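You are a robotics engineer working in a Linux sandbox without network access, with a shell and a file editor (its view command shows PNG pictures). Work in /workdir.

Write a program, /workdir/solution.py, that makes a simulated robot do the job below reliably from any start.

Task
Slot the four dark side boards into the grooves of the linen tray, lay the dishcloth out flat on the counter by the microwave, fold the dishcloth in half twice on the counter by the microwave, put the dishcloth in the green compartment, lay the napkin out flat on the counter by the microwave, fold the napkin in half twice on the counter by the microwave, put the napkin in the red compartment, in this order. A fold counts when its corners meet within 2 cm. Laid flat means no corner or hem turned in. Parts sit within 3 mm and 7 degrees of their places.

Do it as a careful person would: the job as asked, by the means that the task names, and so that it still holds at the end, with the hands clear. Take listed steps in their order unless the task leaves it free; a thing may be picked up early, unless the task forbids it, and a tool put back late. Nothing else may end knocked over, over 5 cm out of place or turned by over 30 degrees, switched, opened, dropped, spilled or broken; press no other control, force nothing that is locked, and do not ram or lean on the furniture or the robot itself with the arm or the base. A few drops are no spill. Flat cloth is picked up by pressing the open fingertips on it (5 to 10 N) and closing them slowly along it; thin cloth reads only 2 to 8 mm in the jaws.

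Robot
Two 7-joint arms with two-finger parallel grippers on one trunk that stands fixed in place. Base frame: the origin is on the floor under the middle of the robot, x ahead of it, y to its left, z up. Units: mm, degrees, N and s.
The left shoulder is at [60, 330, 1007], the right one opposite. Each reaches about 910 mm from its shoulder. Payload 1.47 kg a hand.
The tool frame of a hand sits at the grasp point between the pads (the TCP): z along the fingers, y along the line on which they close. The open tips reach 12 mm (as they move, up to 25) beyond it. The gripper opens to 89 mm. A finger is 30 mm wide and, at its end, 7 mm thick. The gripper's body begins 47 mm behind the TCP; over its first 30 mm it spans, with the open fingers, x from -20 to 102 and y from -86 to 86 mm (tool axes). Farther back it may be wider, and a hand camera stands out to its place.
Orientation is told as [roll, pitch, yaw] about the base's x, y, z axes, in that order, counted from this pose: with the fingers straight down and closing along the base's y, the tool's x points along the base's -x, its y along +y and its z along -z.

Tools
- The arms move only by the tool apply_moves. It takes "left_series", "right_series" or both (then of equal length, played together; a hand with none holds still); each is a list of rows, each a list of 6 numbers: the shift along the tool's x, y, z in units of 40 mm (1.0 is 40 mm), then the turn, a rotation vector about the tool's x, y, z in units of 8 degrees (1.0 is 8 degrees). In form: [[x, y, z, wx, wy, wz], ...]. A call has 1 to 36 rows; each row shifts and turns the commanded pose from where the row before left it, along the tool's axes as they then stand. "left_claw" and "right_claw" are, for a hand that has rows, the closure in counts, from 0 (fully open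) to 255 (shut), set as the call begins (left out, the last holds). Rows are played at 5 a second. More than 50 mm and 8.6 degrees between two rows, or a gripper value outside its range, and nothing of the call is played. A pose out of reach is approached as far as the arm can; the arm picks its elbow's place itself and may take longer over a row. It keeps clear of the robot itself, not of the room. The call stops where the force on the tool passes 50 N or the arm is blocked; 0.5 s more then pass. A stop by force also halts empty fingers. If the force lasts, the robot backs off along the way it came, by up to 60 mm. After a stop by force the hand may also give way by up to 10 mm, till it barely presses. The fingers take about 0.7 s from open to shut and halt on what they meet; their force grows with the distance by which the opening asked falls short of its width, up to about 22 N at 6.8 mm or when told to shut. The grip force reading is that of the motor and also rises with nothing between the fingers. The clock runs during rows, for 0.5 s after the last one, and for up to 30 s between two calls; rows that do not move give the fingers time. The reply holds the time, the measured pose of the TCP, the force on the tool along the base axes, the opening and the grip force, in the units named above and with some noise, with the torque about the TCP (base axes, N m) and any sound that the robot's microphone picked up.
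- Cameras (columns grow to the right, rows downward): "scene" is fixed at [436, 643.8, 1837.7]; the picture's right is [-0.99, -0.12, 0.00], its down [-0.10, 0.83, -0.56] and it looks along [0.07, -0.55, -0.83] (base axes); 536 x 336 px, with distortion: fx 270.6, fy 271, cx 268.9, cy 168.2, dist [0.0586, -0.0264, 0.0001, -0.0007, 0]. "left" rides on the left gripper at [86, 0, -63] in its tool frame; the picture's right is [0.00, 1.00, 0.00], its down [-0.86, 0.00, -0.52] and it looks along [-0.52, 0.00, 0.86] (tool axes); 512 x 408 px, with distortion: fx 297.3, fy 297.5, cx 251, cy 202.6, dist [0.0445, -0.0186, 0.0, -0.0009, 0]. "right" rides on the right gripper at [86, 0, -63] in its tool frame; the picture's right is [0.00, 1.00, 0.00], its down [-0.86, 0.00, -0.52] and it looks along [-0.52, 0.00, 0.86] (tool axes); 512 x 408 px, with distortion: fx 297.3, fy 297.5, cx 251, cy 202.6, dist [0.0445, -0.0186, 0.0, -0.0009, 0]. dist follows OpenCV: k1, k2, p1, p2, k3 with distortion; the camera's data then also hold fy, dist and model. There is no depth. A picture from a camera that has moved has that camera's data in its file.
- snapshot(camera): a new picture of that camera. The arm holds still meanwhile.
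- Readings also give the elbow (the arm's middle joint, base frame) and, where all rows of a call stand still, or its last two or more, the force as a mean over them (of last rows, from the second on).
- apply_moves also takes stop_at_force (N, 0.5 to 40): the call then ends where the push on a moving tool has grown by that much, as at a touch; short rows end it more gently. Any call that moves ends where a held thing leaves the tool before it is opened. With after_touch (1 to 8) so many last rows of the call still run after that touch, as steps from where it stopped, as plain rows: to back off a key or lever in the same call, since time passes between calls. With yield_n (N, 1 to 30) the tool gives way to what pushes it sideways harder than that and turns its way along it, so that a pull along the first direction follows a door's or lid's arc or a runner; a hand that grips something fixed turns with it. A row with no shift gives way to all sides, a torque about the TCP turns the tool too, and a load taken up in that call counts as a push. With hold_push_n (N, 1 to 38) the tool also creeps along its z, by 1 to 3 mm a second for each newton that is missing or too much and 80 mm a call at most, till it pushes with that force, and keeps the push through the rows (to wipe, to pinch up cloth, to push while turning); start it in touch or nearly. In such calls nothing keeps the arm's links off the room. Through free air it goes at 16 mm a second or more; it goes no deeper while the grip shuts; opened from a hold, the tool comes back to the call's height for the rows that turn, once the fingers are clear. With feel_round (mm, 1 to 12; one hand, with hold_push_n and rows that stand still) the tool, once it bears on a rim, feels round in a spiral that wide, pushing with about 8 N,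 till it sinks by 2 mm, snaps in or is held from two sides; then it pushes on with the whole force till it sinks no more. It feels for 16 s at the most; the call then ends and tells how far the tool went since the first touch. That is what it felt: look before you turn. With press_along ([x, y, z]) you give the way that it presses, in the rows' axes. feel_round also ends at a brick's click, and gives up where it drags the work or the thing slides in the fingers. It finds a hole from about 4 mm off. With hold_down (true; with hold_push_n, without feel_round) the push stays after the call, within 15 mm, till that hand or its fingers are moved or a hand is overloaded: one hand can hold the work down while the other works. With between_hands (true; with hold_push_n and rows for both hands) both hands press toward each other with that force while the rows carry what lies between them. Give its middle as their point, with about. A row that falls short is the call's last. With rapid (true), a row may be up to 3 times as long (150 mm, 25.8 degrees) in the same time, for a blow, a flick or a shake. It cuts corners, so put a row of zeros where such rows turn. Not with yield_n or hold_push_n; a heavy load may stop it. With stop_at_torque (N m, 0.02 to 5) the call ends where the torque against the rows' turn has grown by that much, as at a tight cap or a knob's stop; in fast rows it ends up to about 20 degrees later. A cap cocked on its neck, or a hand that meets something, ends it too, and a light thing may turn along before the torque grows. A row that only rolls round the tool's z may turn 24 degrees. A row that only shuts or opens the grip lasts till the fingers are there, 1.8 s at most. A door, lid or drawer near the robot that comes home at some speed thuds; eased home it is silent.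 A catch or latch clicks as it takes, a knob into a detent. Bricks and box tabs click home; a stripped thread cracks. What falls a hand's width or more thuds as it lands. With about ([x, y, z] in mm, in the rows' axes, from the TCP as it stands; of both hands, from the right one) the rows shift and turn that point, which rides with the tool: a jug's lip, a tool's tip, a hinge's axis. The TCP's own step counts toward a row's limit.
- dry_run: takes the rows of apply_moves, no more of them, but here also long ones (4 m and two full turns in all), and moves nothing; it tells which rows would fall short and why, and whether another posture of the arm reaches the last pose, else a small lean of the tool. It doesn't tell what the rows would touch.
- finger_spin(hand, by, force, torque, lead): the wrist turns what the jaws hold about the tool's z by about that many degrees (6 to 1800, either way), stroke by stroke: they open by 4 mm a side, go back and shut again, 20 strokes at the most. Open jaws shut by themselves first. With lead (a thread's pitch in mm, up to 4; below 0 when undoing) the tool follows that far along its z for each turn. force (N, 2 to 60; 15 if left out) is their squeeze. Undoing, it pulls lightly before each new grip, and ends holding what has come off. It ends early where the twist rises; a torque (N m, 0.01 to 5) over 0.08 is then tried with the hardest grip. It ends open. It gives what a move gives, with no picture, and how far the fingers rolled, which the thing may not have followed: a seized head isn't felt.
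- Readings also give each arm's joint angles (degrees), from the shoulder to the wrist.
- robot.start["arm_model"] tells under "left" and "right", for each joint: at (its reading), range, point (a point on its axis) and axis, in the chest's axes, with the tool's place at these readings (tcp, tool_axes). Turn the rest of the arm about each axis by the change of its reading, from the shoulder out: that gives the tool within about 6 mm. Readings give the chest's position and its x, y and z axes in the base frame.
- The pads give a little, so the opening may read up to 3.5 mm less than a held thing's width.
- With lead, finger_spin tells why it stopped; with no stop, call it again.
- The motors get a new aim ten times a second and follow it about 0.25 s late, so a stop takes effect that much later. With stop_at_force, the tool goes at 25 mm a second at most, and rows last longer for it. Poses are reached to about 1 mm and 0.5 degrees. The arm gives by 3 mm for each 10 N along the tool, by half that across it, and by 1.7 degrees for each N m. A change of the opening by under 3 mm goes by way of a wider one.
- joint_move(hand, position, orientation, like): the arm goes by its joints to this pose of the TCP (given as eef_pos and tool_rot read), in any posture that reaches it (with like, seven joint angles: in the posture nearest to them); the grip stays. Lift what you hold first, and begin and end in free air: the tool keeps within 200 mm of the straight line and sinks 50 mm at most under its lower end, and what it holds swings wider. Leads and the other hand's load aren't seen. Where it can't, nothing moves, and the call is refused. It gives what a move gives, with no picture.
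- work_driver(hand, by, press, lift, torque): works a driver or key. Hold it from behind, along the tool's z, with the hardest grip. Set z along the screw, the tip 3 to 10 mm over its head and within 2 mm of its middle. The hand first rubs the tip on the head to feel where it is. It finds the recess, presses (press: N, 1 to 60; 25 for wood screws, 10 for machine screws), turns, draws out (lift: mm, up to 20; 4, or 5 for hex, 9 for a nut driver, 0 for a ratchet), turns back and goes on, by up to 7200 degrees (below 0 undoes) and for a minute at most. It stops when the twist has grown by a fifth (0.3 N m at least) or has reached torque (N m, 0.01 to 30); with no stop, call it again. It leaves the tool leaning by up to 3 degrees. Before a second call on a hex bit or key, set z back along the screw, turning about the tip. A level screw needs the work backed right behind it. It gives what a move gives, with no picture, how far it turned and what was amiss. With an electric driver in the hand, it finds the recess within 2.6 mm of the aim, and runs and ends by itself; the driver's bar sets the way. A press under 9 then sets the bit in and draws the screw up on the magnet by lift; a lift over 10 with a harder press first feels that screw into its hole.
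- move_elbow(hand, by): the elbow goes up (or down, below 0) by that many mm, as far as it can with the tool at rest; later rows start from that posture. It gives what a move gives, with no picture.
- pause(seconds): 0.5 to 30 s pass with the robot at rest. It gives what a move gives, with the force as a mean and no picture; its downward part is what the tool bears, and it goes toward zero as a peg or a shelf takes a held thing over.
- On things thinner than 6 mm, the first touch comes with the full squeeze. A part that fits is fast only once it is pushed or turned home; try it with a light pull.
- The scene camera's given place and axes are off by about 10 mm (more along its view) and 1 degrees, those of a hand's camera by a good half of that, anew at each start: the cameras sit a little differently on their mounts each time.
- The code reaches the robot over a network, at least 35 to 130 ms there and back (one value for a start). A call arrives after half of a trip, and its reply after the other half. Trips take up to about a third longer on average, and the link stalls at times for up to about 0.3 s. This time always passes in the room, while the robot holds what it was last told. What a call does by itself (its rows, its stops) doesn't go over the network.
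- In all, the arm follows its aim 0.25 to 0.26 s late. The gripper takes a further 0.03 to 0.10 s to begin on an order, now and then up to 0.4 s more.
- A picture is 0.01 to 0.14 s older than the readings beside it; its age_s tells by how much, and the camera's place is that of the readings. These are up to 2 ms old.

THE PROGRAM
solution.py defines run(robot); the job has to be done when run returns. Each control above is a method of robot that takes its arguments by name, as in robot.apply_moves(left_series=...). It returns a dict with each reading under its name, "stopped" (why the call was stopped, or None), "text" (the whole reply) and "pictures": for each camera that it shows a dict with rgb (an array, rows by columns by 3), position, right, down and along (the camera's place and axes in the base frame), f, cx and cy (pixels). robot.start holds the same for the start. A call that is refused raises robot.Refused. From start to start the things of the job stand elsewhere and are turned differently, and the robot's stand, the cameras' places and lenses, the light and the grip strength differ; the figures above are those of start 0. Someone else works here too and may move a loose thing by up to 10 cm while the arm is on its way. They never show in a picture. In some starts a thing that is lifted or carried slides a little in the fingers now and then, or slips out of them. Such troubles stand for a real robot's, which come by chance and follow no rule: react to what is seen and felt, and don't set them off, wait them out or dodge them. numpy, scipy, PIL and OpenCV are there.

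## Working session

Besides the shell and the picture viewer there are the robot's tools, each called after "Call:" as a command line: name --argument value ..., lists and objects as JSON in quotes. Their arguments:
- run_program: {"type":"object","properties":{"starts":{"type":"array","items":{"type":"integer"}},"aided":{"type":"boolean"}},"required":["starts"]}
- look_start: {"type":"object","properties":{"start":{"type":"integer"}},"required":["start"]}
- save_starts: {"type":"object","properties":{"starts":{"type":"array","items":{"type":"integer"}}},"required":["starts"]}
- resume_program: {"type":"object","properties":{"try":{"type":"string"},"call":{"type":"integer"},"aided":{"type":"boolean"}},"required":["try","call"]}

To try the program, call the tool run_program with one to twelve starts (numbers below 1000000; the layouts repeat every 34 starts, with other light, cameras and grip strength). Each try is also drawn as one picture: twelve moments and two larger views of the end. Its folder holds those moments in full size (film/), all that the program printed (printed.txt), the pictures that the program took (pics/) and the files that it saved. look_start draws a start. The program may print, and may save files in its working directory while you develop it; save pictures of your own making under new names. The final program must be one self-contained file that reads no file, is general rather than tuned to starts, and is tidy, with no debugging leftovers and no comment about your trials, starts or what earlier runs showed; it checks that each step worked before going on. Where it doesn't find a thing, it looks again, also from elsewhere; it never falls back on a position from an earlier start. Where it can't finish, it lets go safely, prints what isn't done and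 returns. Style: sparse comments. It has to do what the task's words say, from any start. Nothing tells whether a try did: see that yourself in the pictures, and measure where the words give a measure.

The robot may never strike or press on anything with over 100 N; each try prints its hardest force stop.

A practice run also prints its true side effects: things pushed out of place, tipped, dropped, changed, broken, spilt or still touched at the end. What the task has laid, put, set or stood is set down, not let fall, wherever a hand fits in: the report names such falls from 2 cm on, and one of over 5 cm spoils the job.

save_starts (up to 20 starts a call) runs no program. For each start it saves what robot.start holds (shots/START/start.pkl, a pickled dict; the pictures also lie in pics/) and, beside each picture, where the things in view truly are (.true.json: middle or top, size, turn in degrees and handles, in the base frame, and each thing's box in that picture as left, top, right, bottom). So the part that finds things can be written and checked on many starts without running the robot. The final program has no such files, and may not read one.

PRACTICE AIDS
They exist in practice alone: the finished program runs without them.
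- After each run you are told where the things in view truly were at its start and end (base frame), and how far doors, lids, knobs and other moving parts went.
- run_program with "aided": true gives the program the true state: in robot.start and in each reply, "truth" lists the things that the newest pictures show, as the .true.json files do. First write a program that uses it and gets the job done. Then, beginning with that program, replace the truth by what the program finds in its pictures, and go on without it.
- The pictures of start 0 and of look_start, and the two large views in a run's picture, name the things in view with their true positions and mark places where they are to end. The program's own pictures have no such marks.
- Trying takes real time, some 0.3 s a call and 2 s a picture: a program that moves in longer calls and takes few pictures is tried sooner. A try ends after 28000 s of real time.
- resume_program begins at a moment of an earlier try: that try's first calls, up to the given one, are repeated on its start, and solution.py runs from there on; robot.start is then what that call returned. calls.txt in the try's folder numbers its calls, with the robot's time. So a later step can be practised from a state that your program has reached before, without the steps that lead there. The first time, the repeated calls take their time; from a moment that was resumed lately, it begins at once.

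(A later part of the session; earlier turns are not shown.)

```bash
cd /workdir && cat dev/final.sh && wc -l parts/* && cat parts/z_run.py && cat parts/i_linen.py
```

```text
#!/bin/bash
# final.sh : the self-contained program
cd /workdir; cat parts/[a-z]_*.py | grep -v '#D$' > solution.py; python3 -m py_compile solution.py && python3 -m pyflakes solution.py 2>/dev/null; wc -l solution.py
  276 parts/a_core.py
  112 parts/b_tray.py
   75 parts/c_boardsee.py
  178 parts/d_clothsee.py
   15 parts/e_counter.py
  114 parts/f_survey.py
  263 parts/g_boards.py
  271 parts/h_fingers.py
  379 parts/i_linen.py
   21 parts/z_run.py
 1704 total


def run(robot):
    place = Workplace(robot)
    jobs = [("slot the side boards into the tray", Joiner),
            ("flatten, fold and stow the dishcloth", functools.partial(Linen, colour="green")),
            ("flatten, fold and stow the napkin", functools.partial(Linen, colour="red"))]
    troubles = Failure, Mishap, robot.Refused
    worker = None
    try:
        place.survey()
        while jobs:
            worker = jobs[0][1](place)
            worker.work()
            del jobs[0]
    except troubles as trouble:
        print("Not done (%s): %s." % (trouble, "; ".join(name for name, _ in jobs)))
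        if worker:
            with contextlib.suppress(*troubles):
                worker.recover()
    place.arms.move({hand: place.rest_pose(hand) for hand in HANDS}, step=60)


class Linen:
    """Flattens, folds and stows one cloth on the counter to the left of the tray."""

    def __init__(self, place, colour):
        self.place, self.arms, self.colour = place, place.arms, colour
        self.fingers = Fingers(place)
        self.table = place.table or place.find_table()
        self.middle = self.table.place(170, 0)
        self.ahead, self.left = heading(self.table.yaw), heading(self.table.yaw + 90)
        self.grid = level_grid(self.table.xy, self.table.yaw, np.arange(-75.0, 545), np.arange(-255.0, 285))
        self.tried, self.laid, self.areas, self.neighbours = [], [], [], []
        self.side = CLOTH_SIDES[colour]
        self.lane = max(self.table.local(self.arms.shoulder["left"][:2])[1] - 35, -35)
        self.folds, self.smoothings, self.inspections, self.misses, self.creased = 0, 0, 0, 0, False
        self.last_side = np.zeros((2, 2)), 1
        self.thickest = 3.6

    def outlines(self, view, colour):
        return cloth_outlines(view, colour, self.grid, self.place.counter + 2)

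    def see(self):
        for x, y in ((120, self.lane - 35) if self.folds else (225, 0), (355, 55), (185, -85), (185, 125), (335, -85)):
            view = self.place.overlook(self.table.place(x, y))
            outline = next(iter(self.outlines(view, self.colour)), None)
            if outline and outline.whole:
                self.neighbours = [patch for other in CLOTH_SIDES.keys() - {self.colour} for patch in self.outlines(view, other)]
                note(self, outline)  #D
                return outline
        raise Failure("it was not found")

    def spot(self, x, y):
        """A corner of the square where the cloth is to lie; x and y are signs."""
        return self.middle + CLOTH_SIDE / 2 * (x * self.ahead + y * self.left)

    def open_out(self, outline):
        """Do the most promising of the moves that the outline allows."""
        self.areas.append(outline.area / CLOTH_SIDE ** 2)
        self.recall(outline)
        options = sorted(self.options(outline), key=lambda option: -option[0])
        self.smoothings = 0
        for worth, action, details in options:
            did(action.__name__, worth, details)  #D
            before = self.tried
            self.tried = before[-4:] + [corner.xy for corner in details if isinstance(corner, Corner)]
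            if action(*details):
                return
            self.tried = before
        raise Failure("it lies out of reach")

    def recall(self, outline):
        """Trust the corners that still lie where a hand laid them, however they look now."""
        laid, self.laid = self.laid, []
        for xy, score in laid:
            corner = min(outline.corners, key=lambda corner: np.linalg.norm(corner.xy - xy))
            if np.linalg.norm(corner.xy - xy) < 40:
                corner.score = max(corner.score, 0.7 * score)
                self.laid.append((corner.xy, 0.7 * score))
        outline.corners.sort(key=lambda corner: -corner.score)

    def options(self, outline):
        """Each possible move, with the odds that it helps."""
        def fresh(corner):
            repeats = sum(np.linalg.norm(corner.xy - xy) < 15 for xy in self.tried)
            crowded = any(patch.depth(corner.xy) > -12 for patch in self.neighbours)
            return 0.3 ** (repeats + 2 * crowded)

        doubled = self.stuck(4) and self.areas[-1] < 0.6 or any(outline.oblong(self.side / 2, self.side / n) for n in (1, 2))
        for corner in outline.corners:
            odds = (corner.score + 0.02) * fresh(corner)
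            if self.areas[-1] < 0.33 and not self.laid:
                odds *= 2 ** ((outline.centre - corner.xy) @ self.ahead / 90)
            out = unit(corner.xy - outline.centre) - 0.7 * corner.inward + (self.middle - outline.centre) / 150
            x, y = np.sign(out @ self.ahead - 0.6), np.sign(out @ self.left)
            gain = (self.spot(x, y) - corner.xy) @ unit(x * self.ahead + y * self.left)
            gain = np.clip((gain * (1.5 - min(*corner.runs, 70) / 70) - 20) / 60, 0, 1)
            yield (0.25 if self.stuck(1) else 0.5) * odds * gain, self.drag, (corner, x, y)
            yield 0.02 * odds, self.drag, (corner, -y, x)
            if doubled:
                yield 3 + fresh(corner) * (2 + corner.inward @ (self.ahead - self.left)), self.shake_out, (corner,)
        for right, left in itertools.permutations(outline.corners[:7], 2):
            chord = left.xy - right.xy
            slant = bearing(chord) - self.table.yaw
            if not (175 < np.linalg.norm(chord) < self.side + 8 and -15 < slant < 165):
                continue
            hems = outline.hem(left, right), outline.hem(right, left)
            if (hems[0] - hems[1] if max(hems) > 0.3 else cross(right.inward + left.inward, chord)) < 0:
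                odds = (left.score + 0.02) * outline.adjacent(left, right) * (0.7 + 0.5 * max(hems))
                odds = (right.score + 0.02) * (odds + 0.3 * (1 - left.score) * (self.areas[-1] > 0.38)) / (1 + (slant > 150))
                yield odds * fresh(left) * fresh(right) * self.promise(left, right), self.spread, (left, right)

    def promise(self, left, right):
        """What is left to gain if these corners are the ones that the last spread laid."""
        ends, promise = self.last_side
        return promise if np.linalg.norm(ends - [left.xy, right.xy], axis=1).max() < (100 if self.stuck(1) else 45) else 1

    def stuck(self, moves):
        """Whether so many moves have opened the cloth no further."""
        return len(self.areas) > moves and max(self.areas[-moves:]) < max(self.areas[:-moves]) + 0.03

    def drag(self, corner, x, y):
        """Draw one corner to its place; toward the free end of the counter there is room to draw it higher and farther."""
        out = unit(x * self.ahead + y * self.left)
        twist = np.clip(nearest(bearing(-out) - bearing(corner.inward), 0), -130, 130)
        beyond, *rises = (20, 130, 110) if x < 0 < y else (0, 55, 25)
        goal = self.spot(x, y) + (beyond - 36) * out
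        pinch = self.fingers.easiest([Pinch.of_hem("left", corner.xy, *corner.hems(sense)) for sense in (1, -1)], goal, twist)
        if not pinch:
            return False
        self.fingers.pinch([pinch], 9)
        start, end = pinch.raised(0), pose(goal, 16, pinch.yaw + twist)
        scale = min(1, np.linalg.norm(goal - pinch.xy) / 220)
        path = [shifted(start + share * (end - start), z=scale * rise) for share, rise in zip((0.2, 0.7), rises)]
        self.fingers.carry({"left": path + [shifted(end, -20 * out, 11 * scale), end]}, 30, 14)
        self.fingers.pat_down(end, heading(bearing(pinch.way) + twist))
        self.laid.append((goal + 36 * out, corner.score))
        return True

    def shake_out(self, corner):
        pinches = [Pinch("left", corner.xy + 42 * corner.inward, corner.hems(sense)[0], 36) for sense in (1, -1)]
        return self.trail_out(self.fingers.easiest(pinches, self.middle, 0))

    def trail_out(self, pinch):
        """Lift the top layer alone till the rest falls open, and trail it down again."""
        if not pinch:
            return False
        self.fingers.pinch([pinch], 5)
        over, goal = self.table.place(60, -20), self.spot(0.8, -0.5)
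        stages = [(pinch.xy, 120 + 12 * pinch.floor), (over, 370), (0.7 * over + 0.3 * goal, 240), (goal, 16)]
        self.fingers.carry({pinch.hand: [pose(xy, rise, pinch.yaw) for xy, rise in stages]}, 30)
        self.fingers.let_go([pinch.hand])
        self.areas = []
        return True

    def spread(self, left, right):
        """Hold one side taut, and draw the cloth in over the counter's edge."""
        base, way = self.middle, -self.ahead
        corners = dict(zip(HANDS, (left, right)))
        bodies = [corner.hems(-SIDE[hand])[1] for hand, corner in corners.items()]
        for flips in itertools.product((-1, 1), repeat=2):
            pinches = [Pinch.of_hem(hand, corners[hand].xy, *corners[hand].hems(flip * SIDE[hand]))
                       for hand, flip in zip(HANDS, flips)]
            line = Line(pinches, [left.xy, right.xy], bodies)
            if line.sense < 0 and self.fingers.can_lay(line, base, way):
                break
        else:
            return False
        if flips != (-1, -1): log("NOTE flips", *flips)  #D
        self.fingers.pinch(line.pinches, 8)
        aloft = base + 111 * way
        line.length = min(line.length, self.side) - 8
        self.fingers.carry(line.swung(aloft, way, 80, 290), 30, 12)
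        self.fingers.tauten(line, aloft, way, (0, 290), self.side + 26)
        self.fingers.carry(line.paths(base, way, [(196, 285), (196, 280), (196, 210), (81, 180), (-69, 95), (-136, 14)]),
                           [25, 2, 20, 25, 25, 20])
        self.fingers.let_go(HANDS, 26)
        ends = np.array([base - 136 * way + line.length / 2 * SIDE[hand] * line.left(way) for hand in HANDS])
        whole_side = -12 < line.length - self.side < 25
        self.laid = list(zip(ends, (left.score, right.score))) if whole_side else []
        self.last_side = ends, self.promise(left, right) * (0.5 if whole_side else 0.1)
        self.tried = []
        return True

    def smooth(self, outline):
        """Stroke the pinched far corners flat along each of their hems, and any corner that is drawn in."""
        self.smoothings += 1
        done = False
        for corner in outline.full_corners() if self.smoothings < 4 else ():
            x, y = np.sign(self.table.local(corner) - self.table.local(outline.centre))
            ridged = x > 0 and self.smoothings < 3
            if ridged or outline.depth(corner) < -9:
                along, across = np.roll([x * self.ahead, y * self.left], self.smoothings, 0)
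                did("iron", outline.depth(corner), [corner, bearing(along)])  #D
                self.fingers.splay(corner - 5 * ridged * across, unit(across + (2.2 if ridged else 1) * along))
                done = True
        return done

    def lies_flat(self, outline):
        """Whether no pleat shortens the open cloth and no tuck shades it; a little less strict each time."""
        if not outline.square(self.side, 15):
            return False
        self.inspections += 1
        size = min(np.sqrt(outline.area), outline.shortest_side() + 10)
        return size > FLAT_SIDES[self.colour] - self.inspections and outline.darkest > 0.73 - 0.08 * self.inspections

    def first_fold(self, outline):
        """Pinch up the middles of the side hems, let both halves hang, and trail them down together."""
        near, far = outline.end(self.ahead), outline.end(-self.ahead)[::-1]
        ends = [outline.nearest(a + (self.side / 2 - 4) * unit(b - a)) for a, b in zip(near, far)]
        across = unit(ends[0] - ends[1])
        body, way = heading(bearing(across) - 90), -self.left
        line = Line([Pinch(hand, end - 18 * SIDE[hand] * across, body, 40) for hand, end in zip(HANDS, ends)], ends, [body] * 2)
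        log("  ends", np.array(ends))  #D
        centre = self.table.place(self.side / 2 + 18, self.lane - 75)
        if body @ self.ahead < 0.9 or not self.fingers.can_lay(line, centre, way):
            return False
        self.fingers.pinch(line.pinches, 8)
        if max(map(self.arms.width, HANDS)) > self.thickest:
            self.thickest += 1
            raise Mishap("a hem is bunched in the fingers")
        self.fingers.carry(line.lifted([(0, 60), (0, 165)]), 25)
        line.length = max(line.length, self.side - 8)
        swing = line.swung(centre - 160 * way, way, 165, 165)
        trail = line.paths(centre, way, [(-160, 157), (-145, 140), (-45, 112), (5, 80), (40, 40), (55, 15)])
        # The right hand leans, which keeps its wrist from under the left forearm.
        for paths, leans in ((swing, (0, 8, 16, 24, 30)), (trail, (30, 30, 18, 10, 3, 0))):
            paths["right"] = paths["right"] + np.outer(leans, pose((0, 0), 0, 0, self.left))
        self.fingers.carry(swing, 25, 12, rest=1)
        self.arms.sync()
        self.fingers.carry(trail, [2] + [18] * 5)
        self.fingers.let_go(HANDS, 45)
        self.part()
        self.folds, self.creased, self.areas = 1, False, []
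        return True

    def press_crease(self, outline):
        """Lay the standing crease over at both ends, which draws the top layer level with the lower one."""
        x, y = self.table.local(outline.points).T
        paths = {}
        for hand, station, lean in (("left", x.max() - 22, 0), ("right", max(x.min(), 0) + 22, 16)):
            crease = y[np.abs(x - station) < 10].min()
            paths[hand] = [pose(self.table.place(station, crease + aside), rise + lean / 16,
                                self.table.yaw + 180 * SIDE[hand], lean * self.left)
                           for aside, rise in ((16, 170), (16, 70), (16, 25), (16, 14), (6, 11), (-2, 6), (-5, -0.5))]
        self.fingers.move({"left": paths["left"][0]}, grip=0)
        self.fingers.move({hand: path[:3] for hand, path in paths.items()}, step=[90, 50, 25], grip=0, rest=1)
        self.arms.sync()
        self.fingers.move({hand: path[3:] for hand, path in paths.items()}, step=[11, 5, 5, 3], rest=2)
        for hand in HANDS: say(self.arms, hand, "crease")  #D
        self.fingers.move({hand: shifted(path[-1], z=100) for hand, path in paths.items()}, step=35)
        self.part()
        self.creased = True

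    def part(self):
        arms = self.arms
        away = unit((arms.aim["left"] - arms.aim["right"])[:2]), -arms.outward("right", arms.aim["right"])
        arms.move({hand: shifted(arms.aim[hand], 50 * way, 40) for hand, way in zip(HANDS, away)})
        arms.move({"right": self.place.rest_pose("right")})

    def take_hem(self, outline):
        """Slide the folded cloth out over the edge, and grip all layers at both ends of its near hem."""
        if self.table.local(outline.points)[:, 0].min() < -5:
            self.fingers.slide(outline.centre, self.table.yaw, outline.centre + 50 * self.ahead)
            outline = self.see()
        left, right = outline.end(self.ahead)
        hem = Frame(*left, self.place.counter, bearing(left - right) - 90)
        x, y = hem.local(outline.points).T
        insets = {"left": 11, "right": max(np.ptp(y[x < 25]) - 34, 95)}
        side = y[x < 25].max()
        starts = {hand: x[np.abs(side - inset - y) < 15].min() for hand, inset in insets.items()}
        edge = starts["left"] + OVERHANG + (0, 0, 3, -3)[self.misses % 4]
        log("  hem left", self.lane, 11.0, float(edge - starts["left"]), 0.0); log("  hem right", hem.yaw, insets["right"], float(edge - starts["right"]), 0.0)  #D
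        # A strip first goes well beyond the edge, where a corner that has rolled under it falls free.
        beyond = 55 * (self.folds == 1)
        self.fingers.slide(hem.place(edge + 8 + beyond, side - 62), hem.yaw,
                           self.table.place(8 + beyond, self.lane - 62), -beyond * self.ahead)
        watch(self.fingers, "slid")  #D
        corner = self.table.place(0, self.lane)
        overhangs = {hand: np.clip(edge - start, 14, 30) for hand, start in starts.items()}
        return self.lift_hem(self.fingers.scoop(corner, self.ahead, overhangs, insets), corner)

    def lift_hem(self, clamp, corner):
        """Raise the held hem and look behind it; if a layer has stayed on the counter, lay it down again."""
        depth = np.mean(list(clamp.depths.values()))
        if all(map(self.fingers.holds, HANDS)):
            self.fingers.move(clamp.paths(corner, self.ahead, [(12 - depth, 50, 22)]), step=15, rest=1)
            view = self.arms.look("left")
            behind = level_grid(corner, self.table.yaw, np.arange(-30.0, 8), np.arange(-150.0, 5))
            stayed = (view.sample(cloth_dye(view, self.colour), behind, self.place.counter, -1) > 0).sum()
            watch(self.fingers, "lifted"); log("NOTE", stayed)  #D
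            if stayed < 120:
                return clamp
            self.fingers.move(clamp.paths(corner, self.ahead, [(-depth, 26, 28), (-2 - depth, 12, 36)]), step=15)
        self.unclamp(self.ahead)
        raise Mishap("a layer was missed")

    def second_fold(self, clamp):
        """Draw the strip's lower half in over the edge, and bring the held end back over it."""
        corner, way = self.table.place(32, self.lane), self.ahead
        stages = [(-110, 120, 15), (-165, 225, 0), (-165, 220, 0), (-125, 135, 0), (-20, 95, -6),
                  (self.side - 100, 110, -6), (75, 75, -4)]
        self.fingers.carry(clamp.paths(corner, way, stages), [25, 25, 2, 20, 20, 20, 18], rest=1)
        self.arms.sync()
        watch(self.fingers, "trailed")  #D
        patches = self.outlines(self.arms.look("left"), self.colour)
        if patches:
            points = np.concatenate([patch.points for patch in patches])
            left, right = (bounding_corner(points, -way, side * self.left) for side in (1, -1))
            mid(self, "l", left, left - corner); mid(self, "r", right, right - corner); tile(self, patches, [left, right]); keep(self, "mid")  #D
            if np.linalg.norm(left - corner) < 50:
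                corner = left
                if abs((left - right) @ way) < 30:
                    way = heading(bearing(left - right) - 90)
        self.fingers.carry(clamp.paths(corner - 3.5 * way, way, [(41, 46, 27), (8, 18, 36)]), 15, rest=1)
        self.unclamp(way)
        self.folds = 2

    def unclamp(self, way, gape=26, sweep=(18, 9)):
        """Open the hands, and let the upper fingers sweep the hem down as they leave."""
        arms = self.arms
        watch(self.fingers, "laid")  #D
        arms.grip(HANDS, gape)
        arms.move({hand: [shifted(arms.aim[hand], -back * way, up) for back, up in (sweep, (sweep[0] + 7, 35), (0, 120))]
                   for hand in HANDS}, step=[8, 12, 40])
        self.part()

    def stow(self, clamp):
        """Carry the folded cloth by all four hems, and trail it down into its compartment."""
        arms, tray = self.arms, self.place.tray
        way = heading(tray.yaw)
        corner = tray.mark(self.colour) - 66 * way + (self.side / 4 - 2) * heading(tray.yaw + 90)
        self.fingers.carry(clamp.paths(arms.aim["left"][:2] + clamp.insets["left"] * self.left, self.ahead, [(40, 190, 0)]))
        self.fingers.carry(clamp.paths(corner, way, [(40, 231, 0), (115, 176, 0), (115, 168, 0)]), [25, 20, 2])
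        arms.sync()
        self.fingers.carry(clamp.paths(corner, way, [(115, 126, 6), (85, 112, 12), (35, 78, 18), (3, 49, 20)]), 15)
        self.unclamp(way, 20, (30, 4))

    def stowed(self):
        """Whether the cloth lies folded within its compartment; if it lies there badly, bring it back to the counter."""
        arms, tray = self.arms, self.place.tray
        mark = tray.mark(self.colour)
        arms.move({"left": arms.viewpoint("left", np.r_[mark, tray.z], 320, 130, (16, -20))}, grip=OPEN, rest=1)
        around = level_grid(mark, tray.yaw, np.arange(-125.0, 125), np.arange(-115.0, 115))
        outline = next(iter(cloth_outlines(arms.look("left"), self.colour, around, tray.z + 6)), None)
        if outline is None or outline.area < 6000:
            return False
        log("NOTE in", float(outline.fullness()), round(np.abs(tray.local(outline.points) - tray.local(mark)).max()))  #D
        if _S.pop("redo", 0): final(self); outline.area /= 2  #D
        if outline.fullness() > 0.82 and np.abs(tray.local(outline.points) - tray.local(mark)).max() < 100:
            return True
        pinches = [Pinch("left", outline.centre, heading(turn), 36, floor=TRAY_FLOOR) for turn in (40, 90)]
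        self.trail_out(self.fingers.easiest(pinches, self.middle, 0))
        return False

    def recover(self):
        """Lay down whatever is still held, and clear the hands."""
        arms = self.arms
        arms.sync()
        holding = [hand for hand in HANDS if self.fingers.holds(hand) and arms.aim[hand][2] > self.place.counter + 75]
        idle = [hand for hand in HANDS if hand not in holding and arms.aim[hand][2] < self.place.counter + 200]
        if idle:
            self.fingers.let_go(idle, 70)
        if len(holding) == 1:
            arms.move({OTHER[holding[0]]: self.place.rest_pose(OTHER[holding[0]])}, step=45)
        if holding:
            shift = self.spot(-0.6, -0.2) - np.mean([arms.aim[hand][:2] for hand in holding], axis=0)
            arms.move({hand: [pose(arms.aim[hand][:2] + shift + along * self.ahead, self.place.counter + rise, arms.aim[hand][3], arms.aim[hand][4:])
                              for along, rise in ((60, 220), (0, 50))] for hand in holding}, step=25)
            self.fingers.let_go(holding, 70)
        self.part()

    def work(self):
        for _ in range(45):
            outline = self.see()
            if self.folds and not outline.oblong(self.side / 2, self.side / self.folds):
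                self.folds = 0
            try:
                if self.folds == 1 and not self.creased:
                    self.press_crease(outline)
                elif self.folds and (self.misses > 4 if self.misses else outline.fullness() < 0.925):
                    log("NOTE untidy", float(outline.fullness()))  #D
                    self.folds = 0
                elif self.folds == 1:
                    self.second_fold(self.take_hem(outline))
                elif self.folds == 2:
                    self.place.relocate_tray("right", 1)
                    self.stow(self.take_hem(outline))
                    if self.stowed():
                        return
                elif not (outline.square(self.side, 26) and self.smooth(outline)
                          or self.lies_flat(outline) and self.first_fold(outline)):
                    self.open_out(outline)
                self.misses = 0
            except Mishap as mishap:
                log("MISHAP", mishap)  #D
                self.misses += 1
                self.recover()
        raise Failure("it could not be laid flat and folded")
```

```bash
cd /workdir && dev/final.sh && sed -n 1,480p solution.py
```

```text
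1653 solution.py
"""Build the linen tray, then flatten, fold and stow the dishcloth and the napkin."""
import contextlib
import functools
import itertools

import cv2
import numpy as np
from scipy import ndimage
from scipy.optimize import least_squares
from scipy.spatial.transform import Rotation
from scipy.special import expit

HANDS = ("left", "right")
SIDE = {"left": 1, "right": -1}
OTHER = {"left": "right", "right": "left"}
FINGERS_DOWN = np.diag([-1.0, 1.0, -1.0])
OPEN = 88.7
TIP = 24.5
WRIST_BACK, WRIST_ASIDE, ARM_SPAN = 247.0, 76.0, 636.0

DISC_GAP, DISC_RADIUS, TRAY_FLOOR = 194.0, 30.0, 16.0
GREEN_DISC_TINTS = -0.5, -0.5
BOARD_LENGTH, BOARD_THICK, BOARD_HEIGHT, BOARD_TOP = 180.0, 6.0, 54.0, 59.0
TRAY_HALF = np.array([102.0, 203.0])
CLOTH_SIDES = {"green": 284.0, "red": 296.0}
FLAT_SIDES = {"green": 275.0, "red": 284.5}
CLOTH_SIDE, BITE, OVERHANG = 290.0, 33.0, 20.0
GROOVES = [(95, -98, 90), (95, 98, 90), (-2, 194, 0), (-2, -194, 0)]


class Failure(Exception):
    """A step that cannot be completed."""


class Mishap(Exception):
    """A move that went wrong and can be tried again."""


def unit(v):
    return np.asarray(v, float) / max(np.linalg.norm(v), 1e-9)


def heading(degrees):
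    return np.array([np.cos(np.radians(degrees)), np.sin(np.radians(degrees))])


def bearing(v):
    return np.degrees(np.arctan2(v[1], v[0]))


def nearest(angle, to, period=360):
    return to + (angle - to + period / 2) % period - period / 2


def pose(xy, z, yaw, lean=(0, 0)):
    """TCP place, unwrapped yaw, and the level direction in which the fingers lean (degrees)."""
    return np.array([xy[0], xy[1], z, yaw, lean[0], lean[1]], float)


def shifted(p, xy=(0, 0), z=0.0):
    return p + pose(xy, z, 0)


def lean_matrix(lean):
    return Rotation.from_rotvec([lean[1], -lean[0], 0], degrees=True).as_matrix()


def axes(p):
    return lean_matrix(p[4:]) @ Rotation.from_euler("z", p[3], degrees=True).as_matrix() @ FINGERS_DOWN


def pose_of(place, frame, near_yaw):
    z = frame[:, 2]
    lean = np.degrees(np.arctan2(np.hypot(z[0], z[1]), -z[2])) * unit(z[:2])
    spin = lean_matrix(lean).T @ frame @ FINGERS_DOWN
    return pose(place, place[2], nearest(bearing(spin[:, 0]), near_yaw), lean)


def backed(p, distance):
    return np.r_[p[:3] - distance * axes(p)[:, 2], p[3:]]


def shortening(gape):
    """How far the fingertips draw back as they open."""
    return 0.00236 * np.maximum(gape - 16, 0) ** 2


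def row_between(a, b):
    frame = axes(a)
    turn = Rotation.from_matrix(frame.T @ axes(b)).as_rotvec(degrees=True)
    return np.r_[frame.T @ (b[:3] - a[:3]) / 40, turn / 8].tolist()


class View:
    """A picture with its camera; mount corrects the given place and axes, in the camera's frame, and cast its colours."""

    def __init__(self, picture, mount=(0,) * 6, cast=(0, 0)):
        self.picture, self.cast = picture, cast
        self.rgb = picture["rgb"]
        given = Rotation.from_matrix(np.array([picture[k] for k in ("right", "down", "along")]).T)
        self.origin = np.array(picture["position"]) + given.apply(mount[:3])
        self.frame = (given * Rotation.from_rotvec(mount[3:], degrees=True)).as_matrix()
        self.lens = np.array([[picture["f"], 0, picture["cx"]],
                              [0, picture.get("fy", picture["f"]), picture["cy"]], [0, 0, 1]])
        self.dist = np.array(picture.get("dist", np.zeros(5)), float)

    def rays(self, pixels):
        flat = cv2.undistortPoints(np.asarray(pixels, float).reshape(-1, 1, 2), self.lens, self.dist)[:, 0]
        return np.c_[flat, np.ones(len(flat))] @ self.frame.T

    def on_level(self, pixels, z):
        rays = self.rays(pixels)
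        return self.origin[:2] + rays[:, :2] * ((z - self.origin[2]) / np.minimum(rays[:, 2:], -1e-3))

    def project(self, points):
        local = (np.asarray(points, float) - self.origin) @ self.frame
        depth = np.maximum(local[..., 2], 1e-3)
        x, y = local[..., 0] / depth, local[..., 1] / depth
        r = np.minimum(x * x + y * y, 2.0)
        k1, k2, p1, p2, k3 = self.dist
        gain = 1 + r * (k1 + r * (k2 + r * k3))
        x, y = np.clip(x, -3, 3), np.clip(y, -3, 3)
        u = x * gain + 2 * p1 * x * y + p2 * (r + 2 * x * x)
        v = y * gain + 2 * p2 * x * y + p1 * (r + 2 * y * y)
        return np.stack([u, v], -1) * np.diag(self.lens)[:2] + self.lens[:2, 2]

    def sample(self, image, xy, z, outside=0):
        """Values of an image at the level places xy (rows by columns by 2)."""
        pixels = self.project(np.dstack([xy, np.broadcast_to(z, xy.shape[:2])])).astype(np.float32)
        return cv2.remap(image, pixels, None, cv2.INTER_LINEAR, borderValue=outside)

    def tints(self):
        """Log ratios of red and of blue to green."""
        light = np.log(cv2.GaussianBlur(self.rgb.astype(np.float32), (0, 0), 0.6) + 6)
        return [light[..., channel] - light[..., 1] - cast for channel, cast in zip((0, 2), self.cast)]


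class Arms:
    """Moves the hands through absolute poses and keeps the latest readings."""

    def __init__(self, robot):
        self.robot = robot
        self.reading = robot.start
        self.mount = {hand: np.zeros(6) for hand in HANDS}
        self.cast = {hand: (0, 0) for hand in HANDS}
        chest = np.array(robot.start["chest position"])
        self.shoulder = {hand: chest + robot.start["arm_model"][hand]["point"][0] for hand in HANDS}
        self.aim = {hand: self.measured(hand) for hand in HANDS}
        self.opening = {hand: self.width(hand) for hand in HANDS}

    def measured(self, hand):
        place = self.reading[hand + "_eef_pos"]
        turn = Rotation.from_euler("xyz", self.reading[hand + "_tool_rot"], degrees=True)
        wound = SIDE[hand] * (self.reading[hand + "_joint angles"][6] + 180)
        return pose_of(place, turn.as_matrix() @ FINGERS_DOWN, bearing(self.outward(hand, place)) + wound)

    def sync(self, hands=HANDS):
        """Count the next moves from where the hands really are."""
        self.aim.update({hand: self.measured(hand) for hand in hands})

    def width(self, hand):
        return self.reading[hand + "_grip_width"]

    def force(self, hand):
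        return np.array(self.reading[hand + "_force"])

    def span(self, hand, p):
        """Distance from the shoulder to the wrist that the pose needs."""
        z = axes(p)[:, 2]
        arm = p[:3] - WRIST_BACK * z - self.shoulder[hand]
        return np.hypot(arm @ z, np.linalg.norm(arm - (arm @ z) * z) - WRIST_ASIDE)

    def outward(self, hand, xy):
        return unit(xy[:2] - self.shoulder[hand][:2])

    def reaching(self, hand, p, way=None, most=70):
        """The pose with the least added lean that brings it within reach."""
        if self.span(hand, p) <= ARM_SPAN:
            return p
        way = self.outward(hand, p) if way is None else way
        options = [p + pose((0, 0), 0, 0, way * lean) for lean in range(max(0, int(most - np.linalg.norm(p[4:]))) + 1)]
        return min(options, key=lambda q: max(self.span(hand, q), ARM_SPAN))

    def move(self, paths, step=100, turn=22, grip=None, rest=0, **options):
        """Play the hands' waypoints together; returns why it stopped early, or None."""
        paths = {hand: [self.reaching(hand, p) for p in np.atleast_2d(path)] for hand, path in paths.items()}
        tracks = {hand: [self.aim[hand]] for hand in paths}
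        for leg in range(max(map(len, paths.values()))):
            goals = {hand: path[min(leg, len(path) - 1)] for hand, path in paths.items()}
            gaps = np.array([goals[hand] - tracks[hand][-1] for hand in paths])
            shift = np.linalg.norm(gaps[:, :3], axis=1).max() / (step[leg] if np.ndim(step) else step)
            swing = (np.abs(gaps[:, 3]) + np.linalg.norm(gaps[:, 4:], axis=1)).max() / turn
            count = int(np.ceil(max(shift, swing, 0.5)))
            for hand in paths:
                tracks[hand] += list(np.linspace(tracks[hand][-1], goals[hand], count + 1)[1:])
        for hand, track in tracks.items():
            track += [track[-1]] * rest
            if grip is not None:
                self.opening[hand] = grip
                options[hand + "_claw"] = int(np.clip(round(255 * (1 - grip / OPEN)), 0, 255))
        done, rows = 0, len(track) - 1
        while done < rows:
            parts = {hand: [self.aim[hand]] + track[done + 1:done + 37] for hand, track in tracks.items()}
            stopped = self.play(parts, options)
            if not stopped:
                done += 36
            elif "left the tool" in stopped and all(self.opening[hand] for hand in parts):
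                done += max(1, np.argmin(sum(np.linalg.norm(part[1:] - self.aim[hand], axis=1)
                                             for hand, part in parts.items())))
            else:
                return stopped
        return None

    def play(self, tracks, options):
        series = {hand + "_series": [row_between(a, b) for a, b in zip(track, track[1:])]
                  for hand, track in tracks.items()}
        rows = np.concatenate(list(series.values()))
        if np.linalg.norm(rows[:, :3], axis=1).max() > 1.24 or np.linalg.norm(rows[:, 3:], axis=1).max() > 1.06:
            series["rapid"] = True
        try:
            self.reading = self.robot.apply_moves(**series, **options)
        except self.robot.Refused as refusal:
            return str(refusal)
        stopped = self.reading["stopped"]
        for hand, track in tracks.items():
            now = self.measured(hand)
            gap = np.linalg.norm(now - track[-1]) - 1.2 * np.linalg.norm(self.force(hand))
            self.aim[hand] = now if gap > 12 or self.reading["stopped"] else track[-1]
            if gap > 30 and not stopped:
                stopped = "the %s hand fell short" % hand
        return stopped

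    def grip(self, hands, opening, rest=0):
        return self.move({hand: self.aim[hand] for hand in hands}, grip=opening, rest=rest)

    def untwist(self, hand):
        """Bring an elbow that has wandered sideways back over the arm."""
        joints = self.reading[hand + "_joint angles"]
        if abs(joints[2]) > 30 or joints[5] < 0:
            with contextlib.suppress(self.robot.Refused):
                self.reading = self.robot.joint_move(
                    hand=hand, position=self.reading[hand + "_eef_pos"], orientation=self.reading[hand + "_tool_rot"],
                    like=[0, 0, 0, 90, 0, 90, joints[6]])
                self.aim[hand] = self.measured(hand)

    def settle(self, hand, goal, point, within=0.3):
        """Nudge the hand until a point that rides with it is level with where the goal would put it."""
        local = axes(goal).T @ (point - goal[:3])
        for _ in range(4):
            now = self.measured(hand)
            gap = (point - now[:3] - axes(now) @ local)[:2]
            if np.linalg.norm(gap) < within:
                break
            self.move({hand: shifted(self.aim[hand], gap)})

    def look(self, camera):
        return View(self.robot.snapshot(camera=camera)["pictures"][camera], self.mount[camera], self.cast[camera])

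    def viewpoint(self, hand, target, distance, yaw, lean, right=0.0, down=-0.15):
        """A reachable pose that shows the target above the fingers in the hand's picture."""
        start = View(self.robot.start["pictures"][hand])
        turn = Rotation.from_euler("xyz", self.robot.start[hand + "_tool_rot"], degrees=True)
        tool = turn.as_matrix() @ FINGERS_DOWN
        sight = tool.T @ (start.origin - self.robot.start[hand + "_eef_pos"]
                          + distance * start.frame @ unit([right, down, 1]))
        options = []
        for extra in range(0, 41, 2):
            p = pose((0, 0), 0, yaw, lean + extra * self.outward(hand, target))
            p[:3] = target - axes(p) @ sight
            options.append(p)
        return min(options, key=lambda q: max(self.span(hand, q), ARM_SPAN - 15))


def sharp_edge(view, points, normals, reach):
    """Slide pixels along their normals to where the colour is halfway between its two sides."""
    offsets = np.linspace(-reach, reach, 21)
    taps = (points[:, None] + offsets[:, None] * normals[:, None]).astype(np.float32)
    profile = cv2.remap(view.rgb.astype(np.float32), taps, None, cv2.INTER_LINEAR)
    inner, outer = profile[:, :2].mean(1, keepdims=True), profile[:, -2:].mean(1, keepdims=True)
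    share = ((profile - inner) * (outer - inner)).sum(2) / (((outer - inner) ** 2).sum(2) + 1e-6)
    beyond = np.clip(2 * share - 0.5, 0, 1).sum(1)
    return points + normals * ((len(offsets) / 2 - beyond) * (offsets[1] - offsets[0]))[:, None]


def disc_outlines(view):
    """Outlines of the round green and red marks that lie on light wood."""
    red, blue = view.tints()
    wood = (red > 0.05) & (red < 0.55) & (blue < -0.18)
    found = {"green": [], "red": []}
    for colour, level in (("green", -0.12 - red), ("red", red - 0.66), ("red", red - 0.42)):
        fine = cv2.resize(level, None, fx=3, fy=3, interpolation=cv2.INTER_LINEAR) > 0
        for contour in cv2.findContours(fine.astype(np.uint8), cv2.RETR_LIST, cv2.CHAIN_APPROX_NONE)[0]:
            if len(contour) < 40:
                continue
            outline = (contour[:, 0] - 1) / 3.0
            centre, size, angle = cv2.fitEllipse(outline.astype(np.float32))
            if not min(size) > max(3, 0.3 * max(size)):
                continue
            frame = np.array([heading(angle), heading(angle + 90)])
            roundness = np.abs(np.linalg.norm(2 * (outline - centre) @ frame.T / size, axis=1) - 1).max()
            spokes = heading(np.arange(0, 360, 10)).T * size / 2 @ frame
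            ring = np.rint(centre + spokes * (1.05 + 7 / min(size))).astype(int)
            inside = (ring >= 0).all() and (ring < red.shape[::-1]).all()
            if roundness < 0.02 + 3 / min(size) and inside and wood[ring[:, 1], ring[:, 0]].mean() > 0.7:
                normals = spokes / np.linalg.norm(spokes, axis=1, keepdims=True)
                found[colour].append(sharp_edge(view, centre + spokes, normals, min(4, min(size) / 3)))
    return found


def locate_marks(view):
    """Rough places of the two marks from one picture, by their known size and spacing."""
    found = disc_outlines(view)
    for outlines in itertools.product(found["green"], found["red"]):
        rims = [view.on_level(outline, view.origin[2] - 1) - view.origin[:2] for outline in outlines]
        circles = [cv2.minEnclosingCircle((1000 * rim).astype(np.float32)) for rim in rims]
        centres = np.array([centre for centre, _ in circles]) / 1000
        drop = DISC_GAP / np.linalg.norm(centres[1] - centres[0])
        if all(abs(radius / 1000 * drop / DISC_RADIUS - 1) < 0.25 for _, radius in circles):
            return view.origin + drop * np.c_[centres, [-1, -1]]
    return None


class Frame:
    """A level frame."""

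    def __init__(self, x, y, z, yaw):
        self.xy, self.z, self.yaw = np.array([x, y]), z, yaw

    def place(self, x, y):
        return self.xy + x * heading(self.yaw) + y * heading(self.yaw + 90)

    def local(self, xy):
        return (xy - self.xy) @ np.array([heading(self.yaw), heading(self.yaw + 90)]).T


class Tray(Frame):
    """The tray's frame: midway between the marks, y toward the red one, z on its floor."""

    @classmethod
    def from_marks(cls, marks):
        return cls(*marks.mean(0), bearing(marks[1] - marks[0]) - 90)

    def mark(self, colour):
        return self.place(0, DISC_GAP / 2 * (1 if colour == "red" else -1))

    def sightings(self, view):
        """The marks that the picture shows about where they are expected."""
        seen = {}
        for colour, outlines in disc_outlines(view).items():
            for outline in outlines:
                rim = view.on_level(outline, self.z)
                radius = np.linalg.norm(rim - rim.mean(0), axis=1).mean()
                if np.linalg.norm(rim.mean(0) - self.mark(colour)) < 120 and abs(radius - DISC_RADIUS) < 8:
                    seen[colour] = (view.picture, colour, outline)
        return list(seen.values())


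def colour_cast(sightings):
    """By how much the light and the camera shift the green mark's tints."""
    tints = []
    for picture, colour, outline in sightings:
        if colour == "green":
            columns, rows = ((outline + outline.mean(0)) / 2).astype(int).T
            tints.append([tint[rows, columns] for tint in View(picture).tints()])
    return (np.median(tints, axis=(0, 2)) - GREEN_DISC_TINTS).tolist()


def fit_tray(sightings, tray, mount, free_mount):
    """Fit the tray, and with free_mount the camera's mount and the tray's height, to the marks' outlines."""
    def unpack(v):
        return Tray(v[0], v[1], v[5] if free_mount else tray.z, v[2]), (v[6:] if free_mount else mount)

    def misfit(v):
        guess, seat = unpack(v)
        errors = [seat * [0.1, 0.1, 0.1, 1, 1, 1], [0.05 * (guess.yaw - tray.yaw)]]
        for picture, colour, outline in sightings:
            rim = View(picture, seat).on_level(outline, guess.z)
            errors.append(np.linalg.norm(rim - guess.mark(colour), axis=1) - v[3 + (colour == "red")])
        return np.concatenate(errors)

    first = [*tray.xy, tray.yaw, DISC_RADIUS, DISC_RADIUS] + ([tray.z, *mount] if free_mount else [])
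    fit = least_squares(misfit, first)
    return (*unpack(fit.x), np.sqrt(np.mean(fit.fun[7:] ** 2)))


def level_grid(centre, yaw, along, across):
    """Level places, rows running along the heading yaw and columns to its left."""
    return centre + along[:, None, None] * heading(yaw) + across[None, :, None] * heading(yaw + 90)


def dark_wood(view):
    red, blue = view.tints()
    return (red > 0.25) & (red < 0.72) & (red + 0.55 * blue > 0.11) & (blue < -0.08)


def standing_boards(views, centre, z):
    """Top edges of boards: narrow brown stripes that all the views put at the same place at height z."""
    span = np.arange(-260.0, 260.0)
    tops = [(view, view.rgb[..., 0] * dark_wood(view).astype(np.float32)) for view in views]
    shade = np.min([view.sample(top, level_grid(centre, 0, span, span), z) for view, top in tops], axis=0)
    hits = []
    for yaw in np.arange(-90, 90, 1.0):
        taps = (level_grid(-span[0], yaw, span, span)[..., ::-1]).astype(np.float32)
        turned = cv2.blur(cv2.remap(shade, taps, None, cv2.INTER_LINEAR), (3, 1))
        flank = np.maximum(np.roll(turned, 6, 1), np.roll(turned, -6, 1))
        score = cv2.blur(np.clip((turned - flank) / (0.4 * turned + 12), 0, 1), (5, int(BOARD_LENGTH) - 1))
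        peaks = np.argwhere((score > 0.45) & (score == cv2.dilate(score, np.ones((61, 15)))))
        hits += [(score[i, j], centre + span[i] * heading(yaw) + span[j] * heading(yaw + 90), yaw) for i, j in peaks]
    boards = []
    for score, middle, yaw in sorted(hits, key=lambda hit: -hit[0]):
        apart = (abs((middle - other) @ heading(turn + 90)) > 10 or np.linalg.norm(middle - other) > 120 for other, turn in boards)
        if score > 0.75 * max(hit[0] for hit in hits) and all(apart):
            boards.append((middle, yaw))
    return boards


def lying_board(views, centre, z):
    """The middle and the bearing of a board that lies flat at about height z; None if there is none."""
    span = np.arange(-260.0, 260.0)
    grid = level_grid(centre, 0, span, span)
    masks = [dark_wood(view) & (view.rgb[..., 0] < np.percentile(view.rgb[..., 0], 75)) for view in views]
    brown = np.min([view.sample(mask.astype(np.uint8), grid, z) for view, mask in zip(views, masks)], axis=0)
    brown = cv2.morphologyEx(cv2.medianBlur(brown, 7), cv2.MORPH_OPEN, disc(12))
    for contour in cv2.findContours(brown, cv2.RETR_EXTERNAL, cv2.CHAIN_APPROX_NONE)[0]:
        middle, sides, turn = cv2.minAreaRect(grid[contour[:, 0, 1], contour[:, 0, 0]].astype(np.float32))
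        if np.allclose(sorted(sides), (BOARD_HEIGHT, BOARD_LENGTH), 0.05, 6):
            return np.array(middle), nearest(turn + 90 * (sides[0] < sides[1]), 0, 180)
    return None


def board_close_up(view, middle, yaw, z):
    """Refine a top edge's middle from the half that lies under the camera; None if it isn't there."""
    across, light = np.arange(-12, 12.1, 0.25), np.log(view.rgb.astype(np.float32) + 20)
    half = int(BOARD_THICK / 2 / 0.25)
    stations, offsets = np.array([35.0, 53.0, 71.0]), []
    brown = dark_wood(view).astype(np.float32)
    for station in stations:
        grid = level_grid(middle, yaw, station + np.arange(-9, 9, 0.5), across)
        slope = ndimage.gaussian_filter1d(view.sample(light, grid, z).mean(0), 1.5, axis=0, order=1)
        edge = np.sqrt(np.linalg.norm(slope, axis=1))
        share = ndimage.uniform_filter1d(view.sample(brown, grid, z).mean(0), 2 * half - 6)
        offsets.append(across[np.argmax(np.roll(edge, half) * np.roll(edge, -half) * share * (np.abs(across) < 9))])
    middle = middle + np.median(offsets) * heading(yaw + 90)
    spine = view.sample(brown, level_grid(middle, yaw, np.arange(30.0, 65.0), np.zeros(1)), z)
    if np.diff(np.sort(offsets)).min() > 1 or spine.mean() < 0.8:
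        return None
    along = np.arange(-30, 25, 0.25)
    strip = view.sample(light, level_grid(middle, yaw, BOARD_LENGTH / 2 + along, np.arange(-1.5, 1.6, 0.5)), z)
    strip = ndimage.gaussian_filter1d(strip.mean(1), 1.5, axis=0)
    tint = strip[:, [0, 2]] - strip[:, [1]]
    beyond = np.linalg.norm(tint - np.median(tint[:40], axis=0), axis=1) > 0.13
    change = np.argmax(ndimage.binary_opening(beyond, np.ones(4)))
    if change < 20:
        return None
    edge = np.linalg.norm(np.gradient(strip, axis=0), axis=1)
    return middle + along[change - 8 + np.argmax(edge[change - 8:change + 3])] * heading(yaw)


def disc(radius):
    return cv2.getStructuringElement(cv2.MORPH_ELLIPSE, (2 * radius + 1, 2 * radius + 1))


def cross(a, b):
    return a[..., 0] * b[..., 1] - a[..., 1] * b[..., 0]


def bounding_corner(points, out, aside):
    """Where the outermost hems meet at the corner that lies toward out and aside."""
    near = points[np.linalg.norm(points - points[np.argmax(points @ (out + aside / 2))], axis=1) < 22]
    return (near @ out).max() * out + (near @ aside).max() * aside


class Corner:
    """A point of a cloth's outline, with the hems that leave it and how much it looks like a true corner."""

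    def __init__(self, outline, index, whiteness):
        self.index = index
        lines, self.runs = [], []
        for way in (1, -1):
            hem = outline[(index + way * np.arange(5, 400)) % len(outline)]
```

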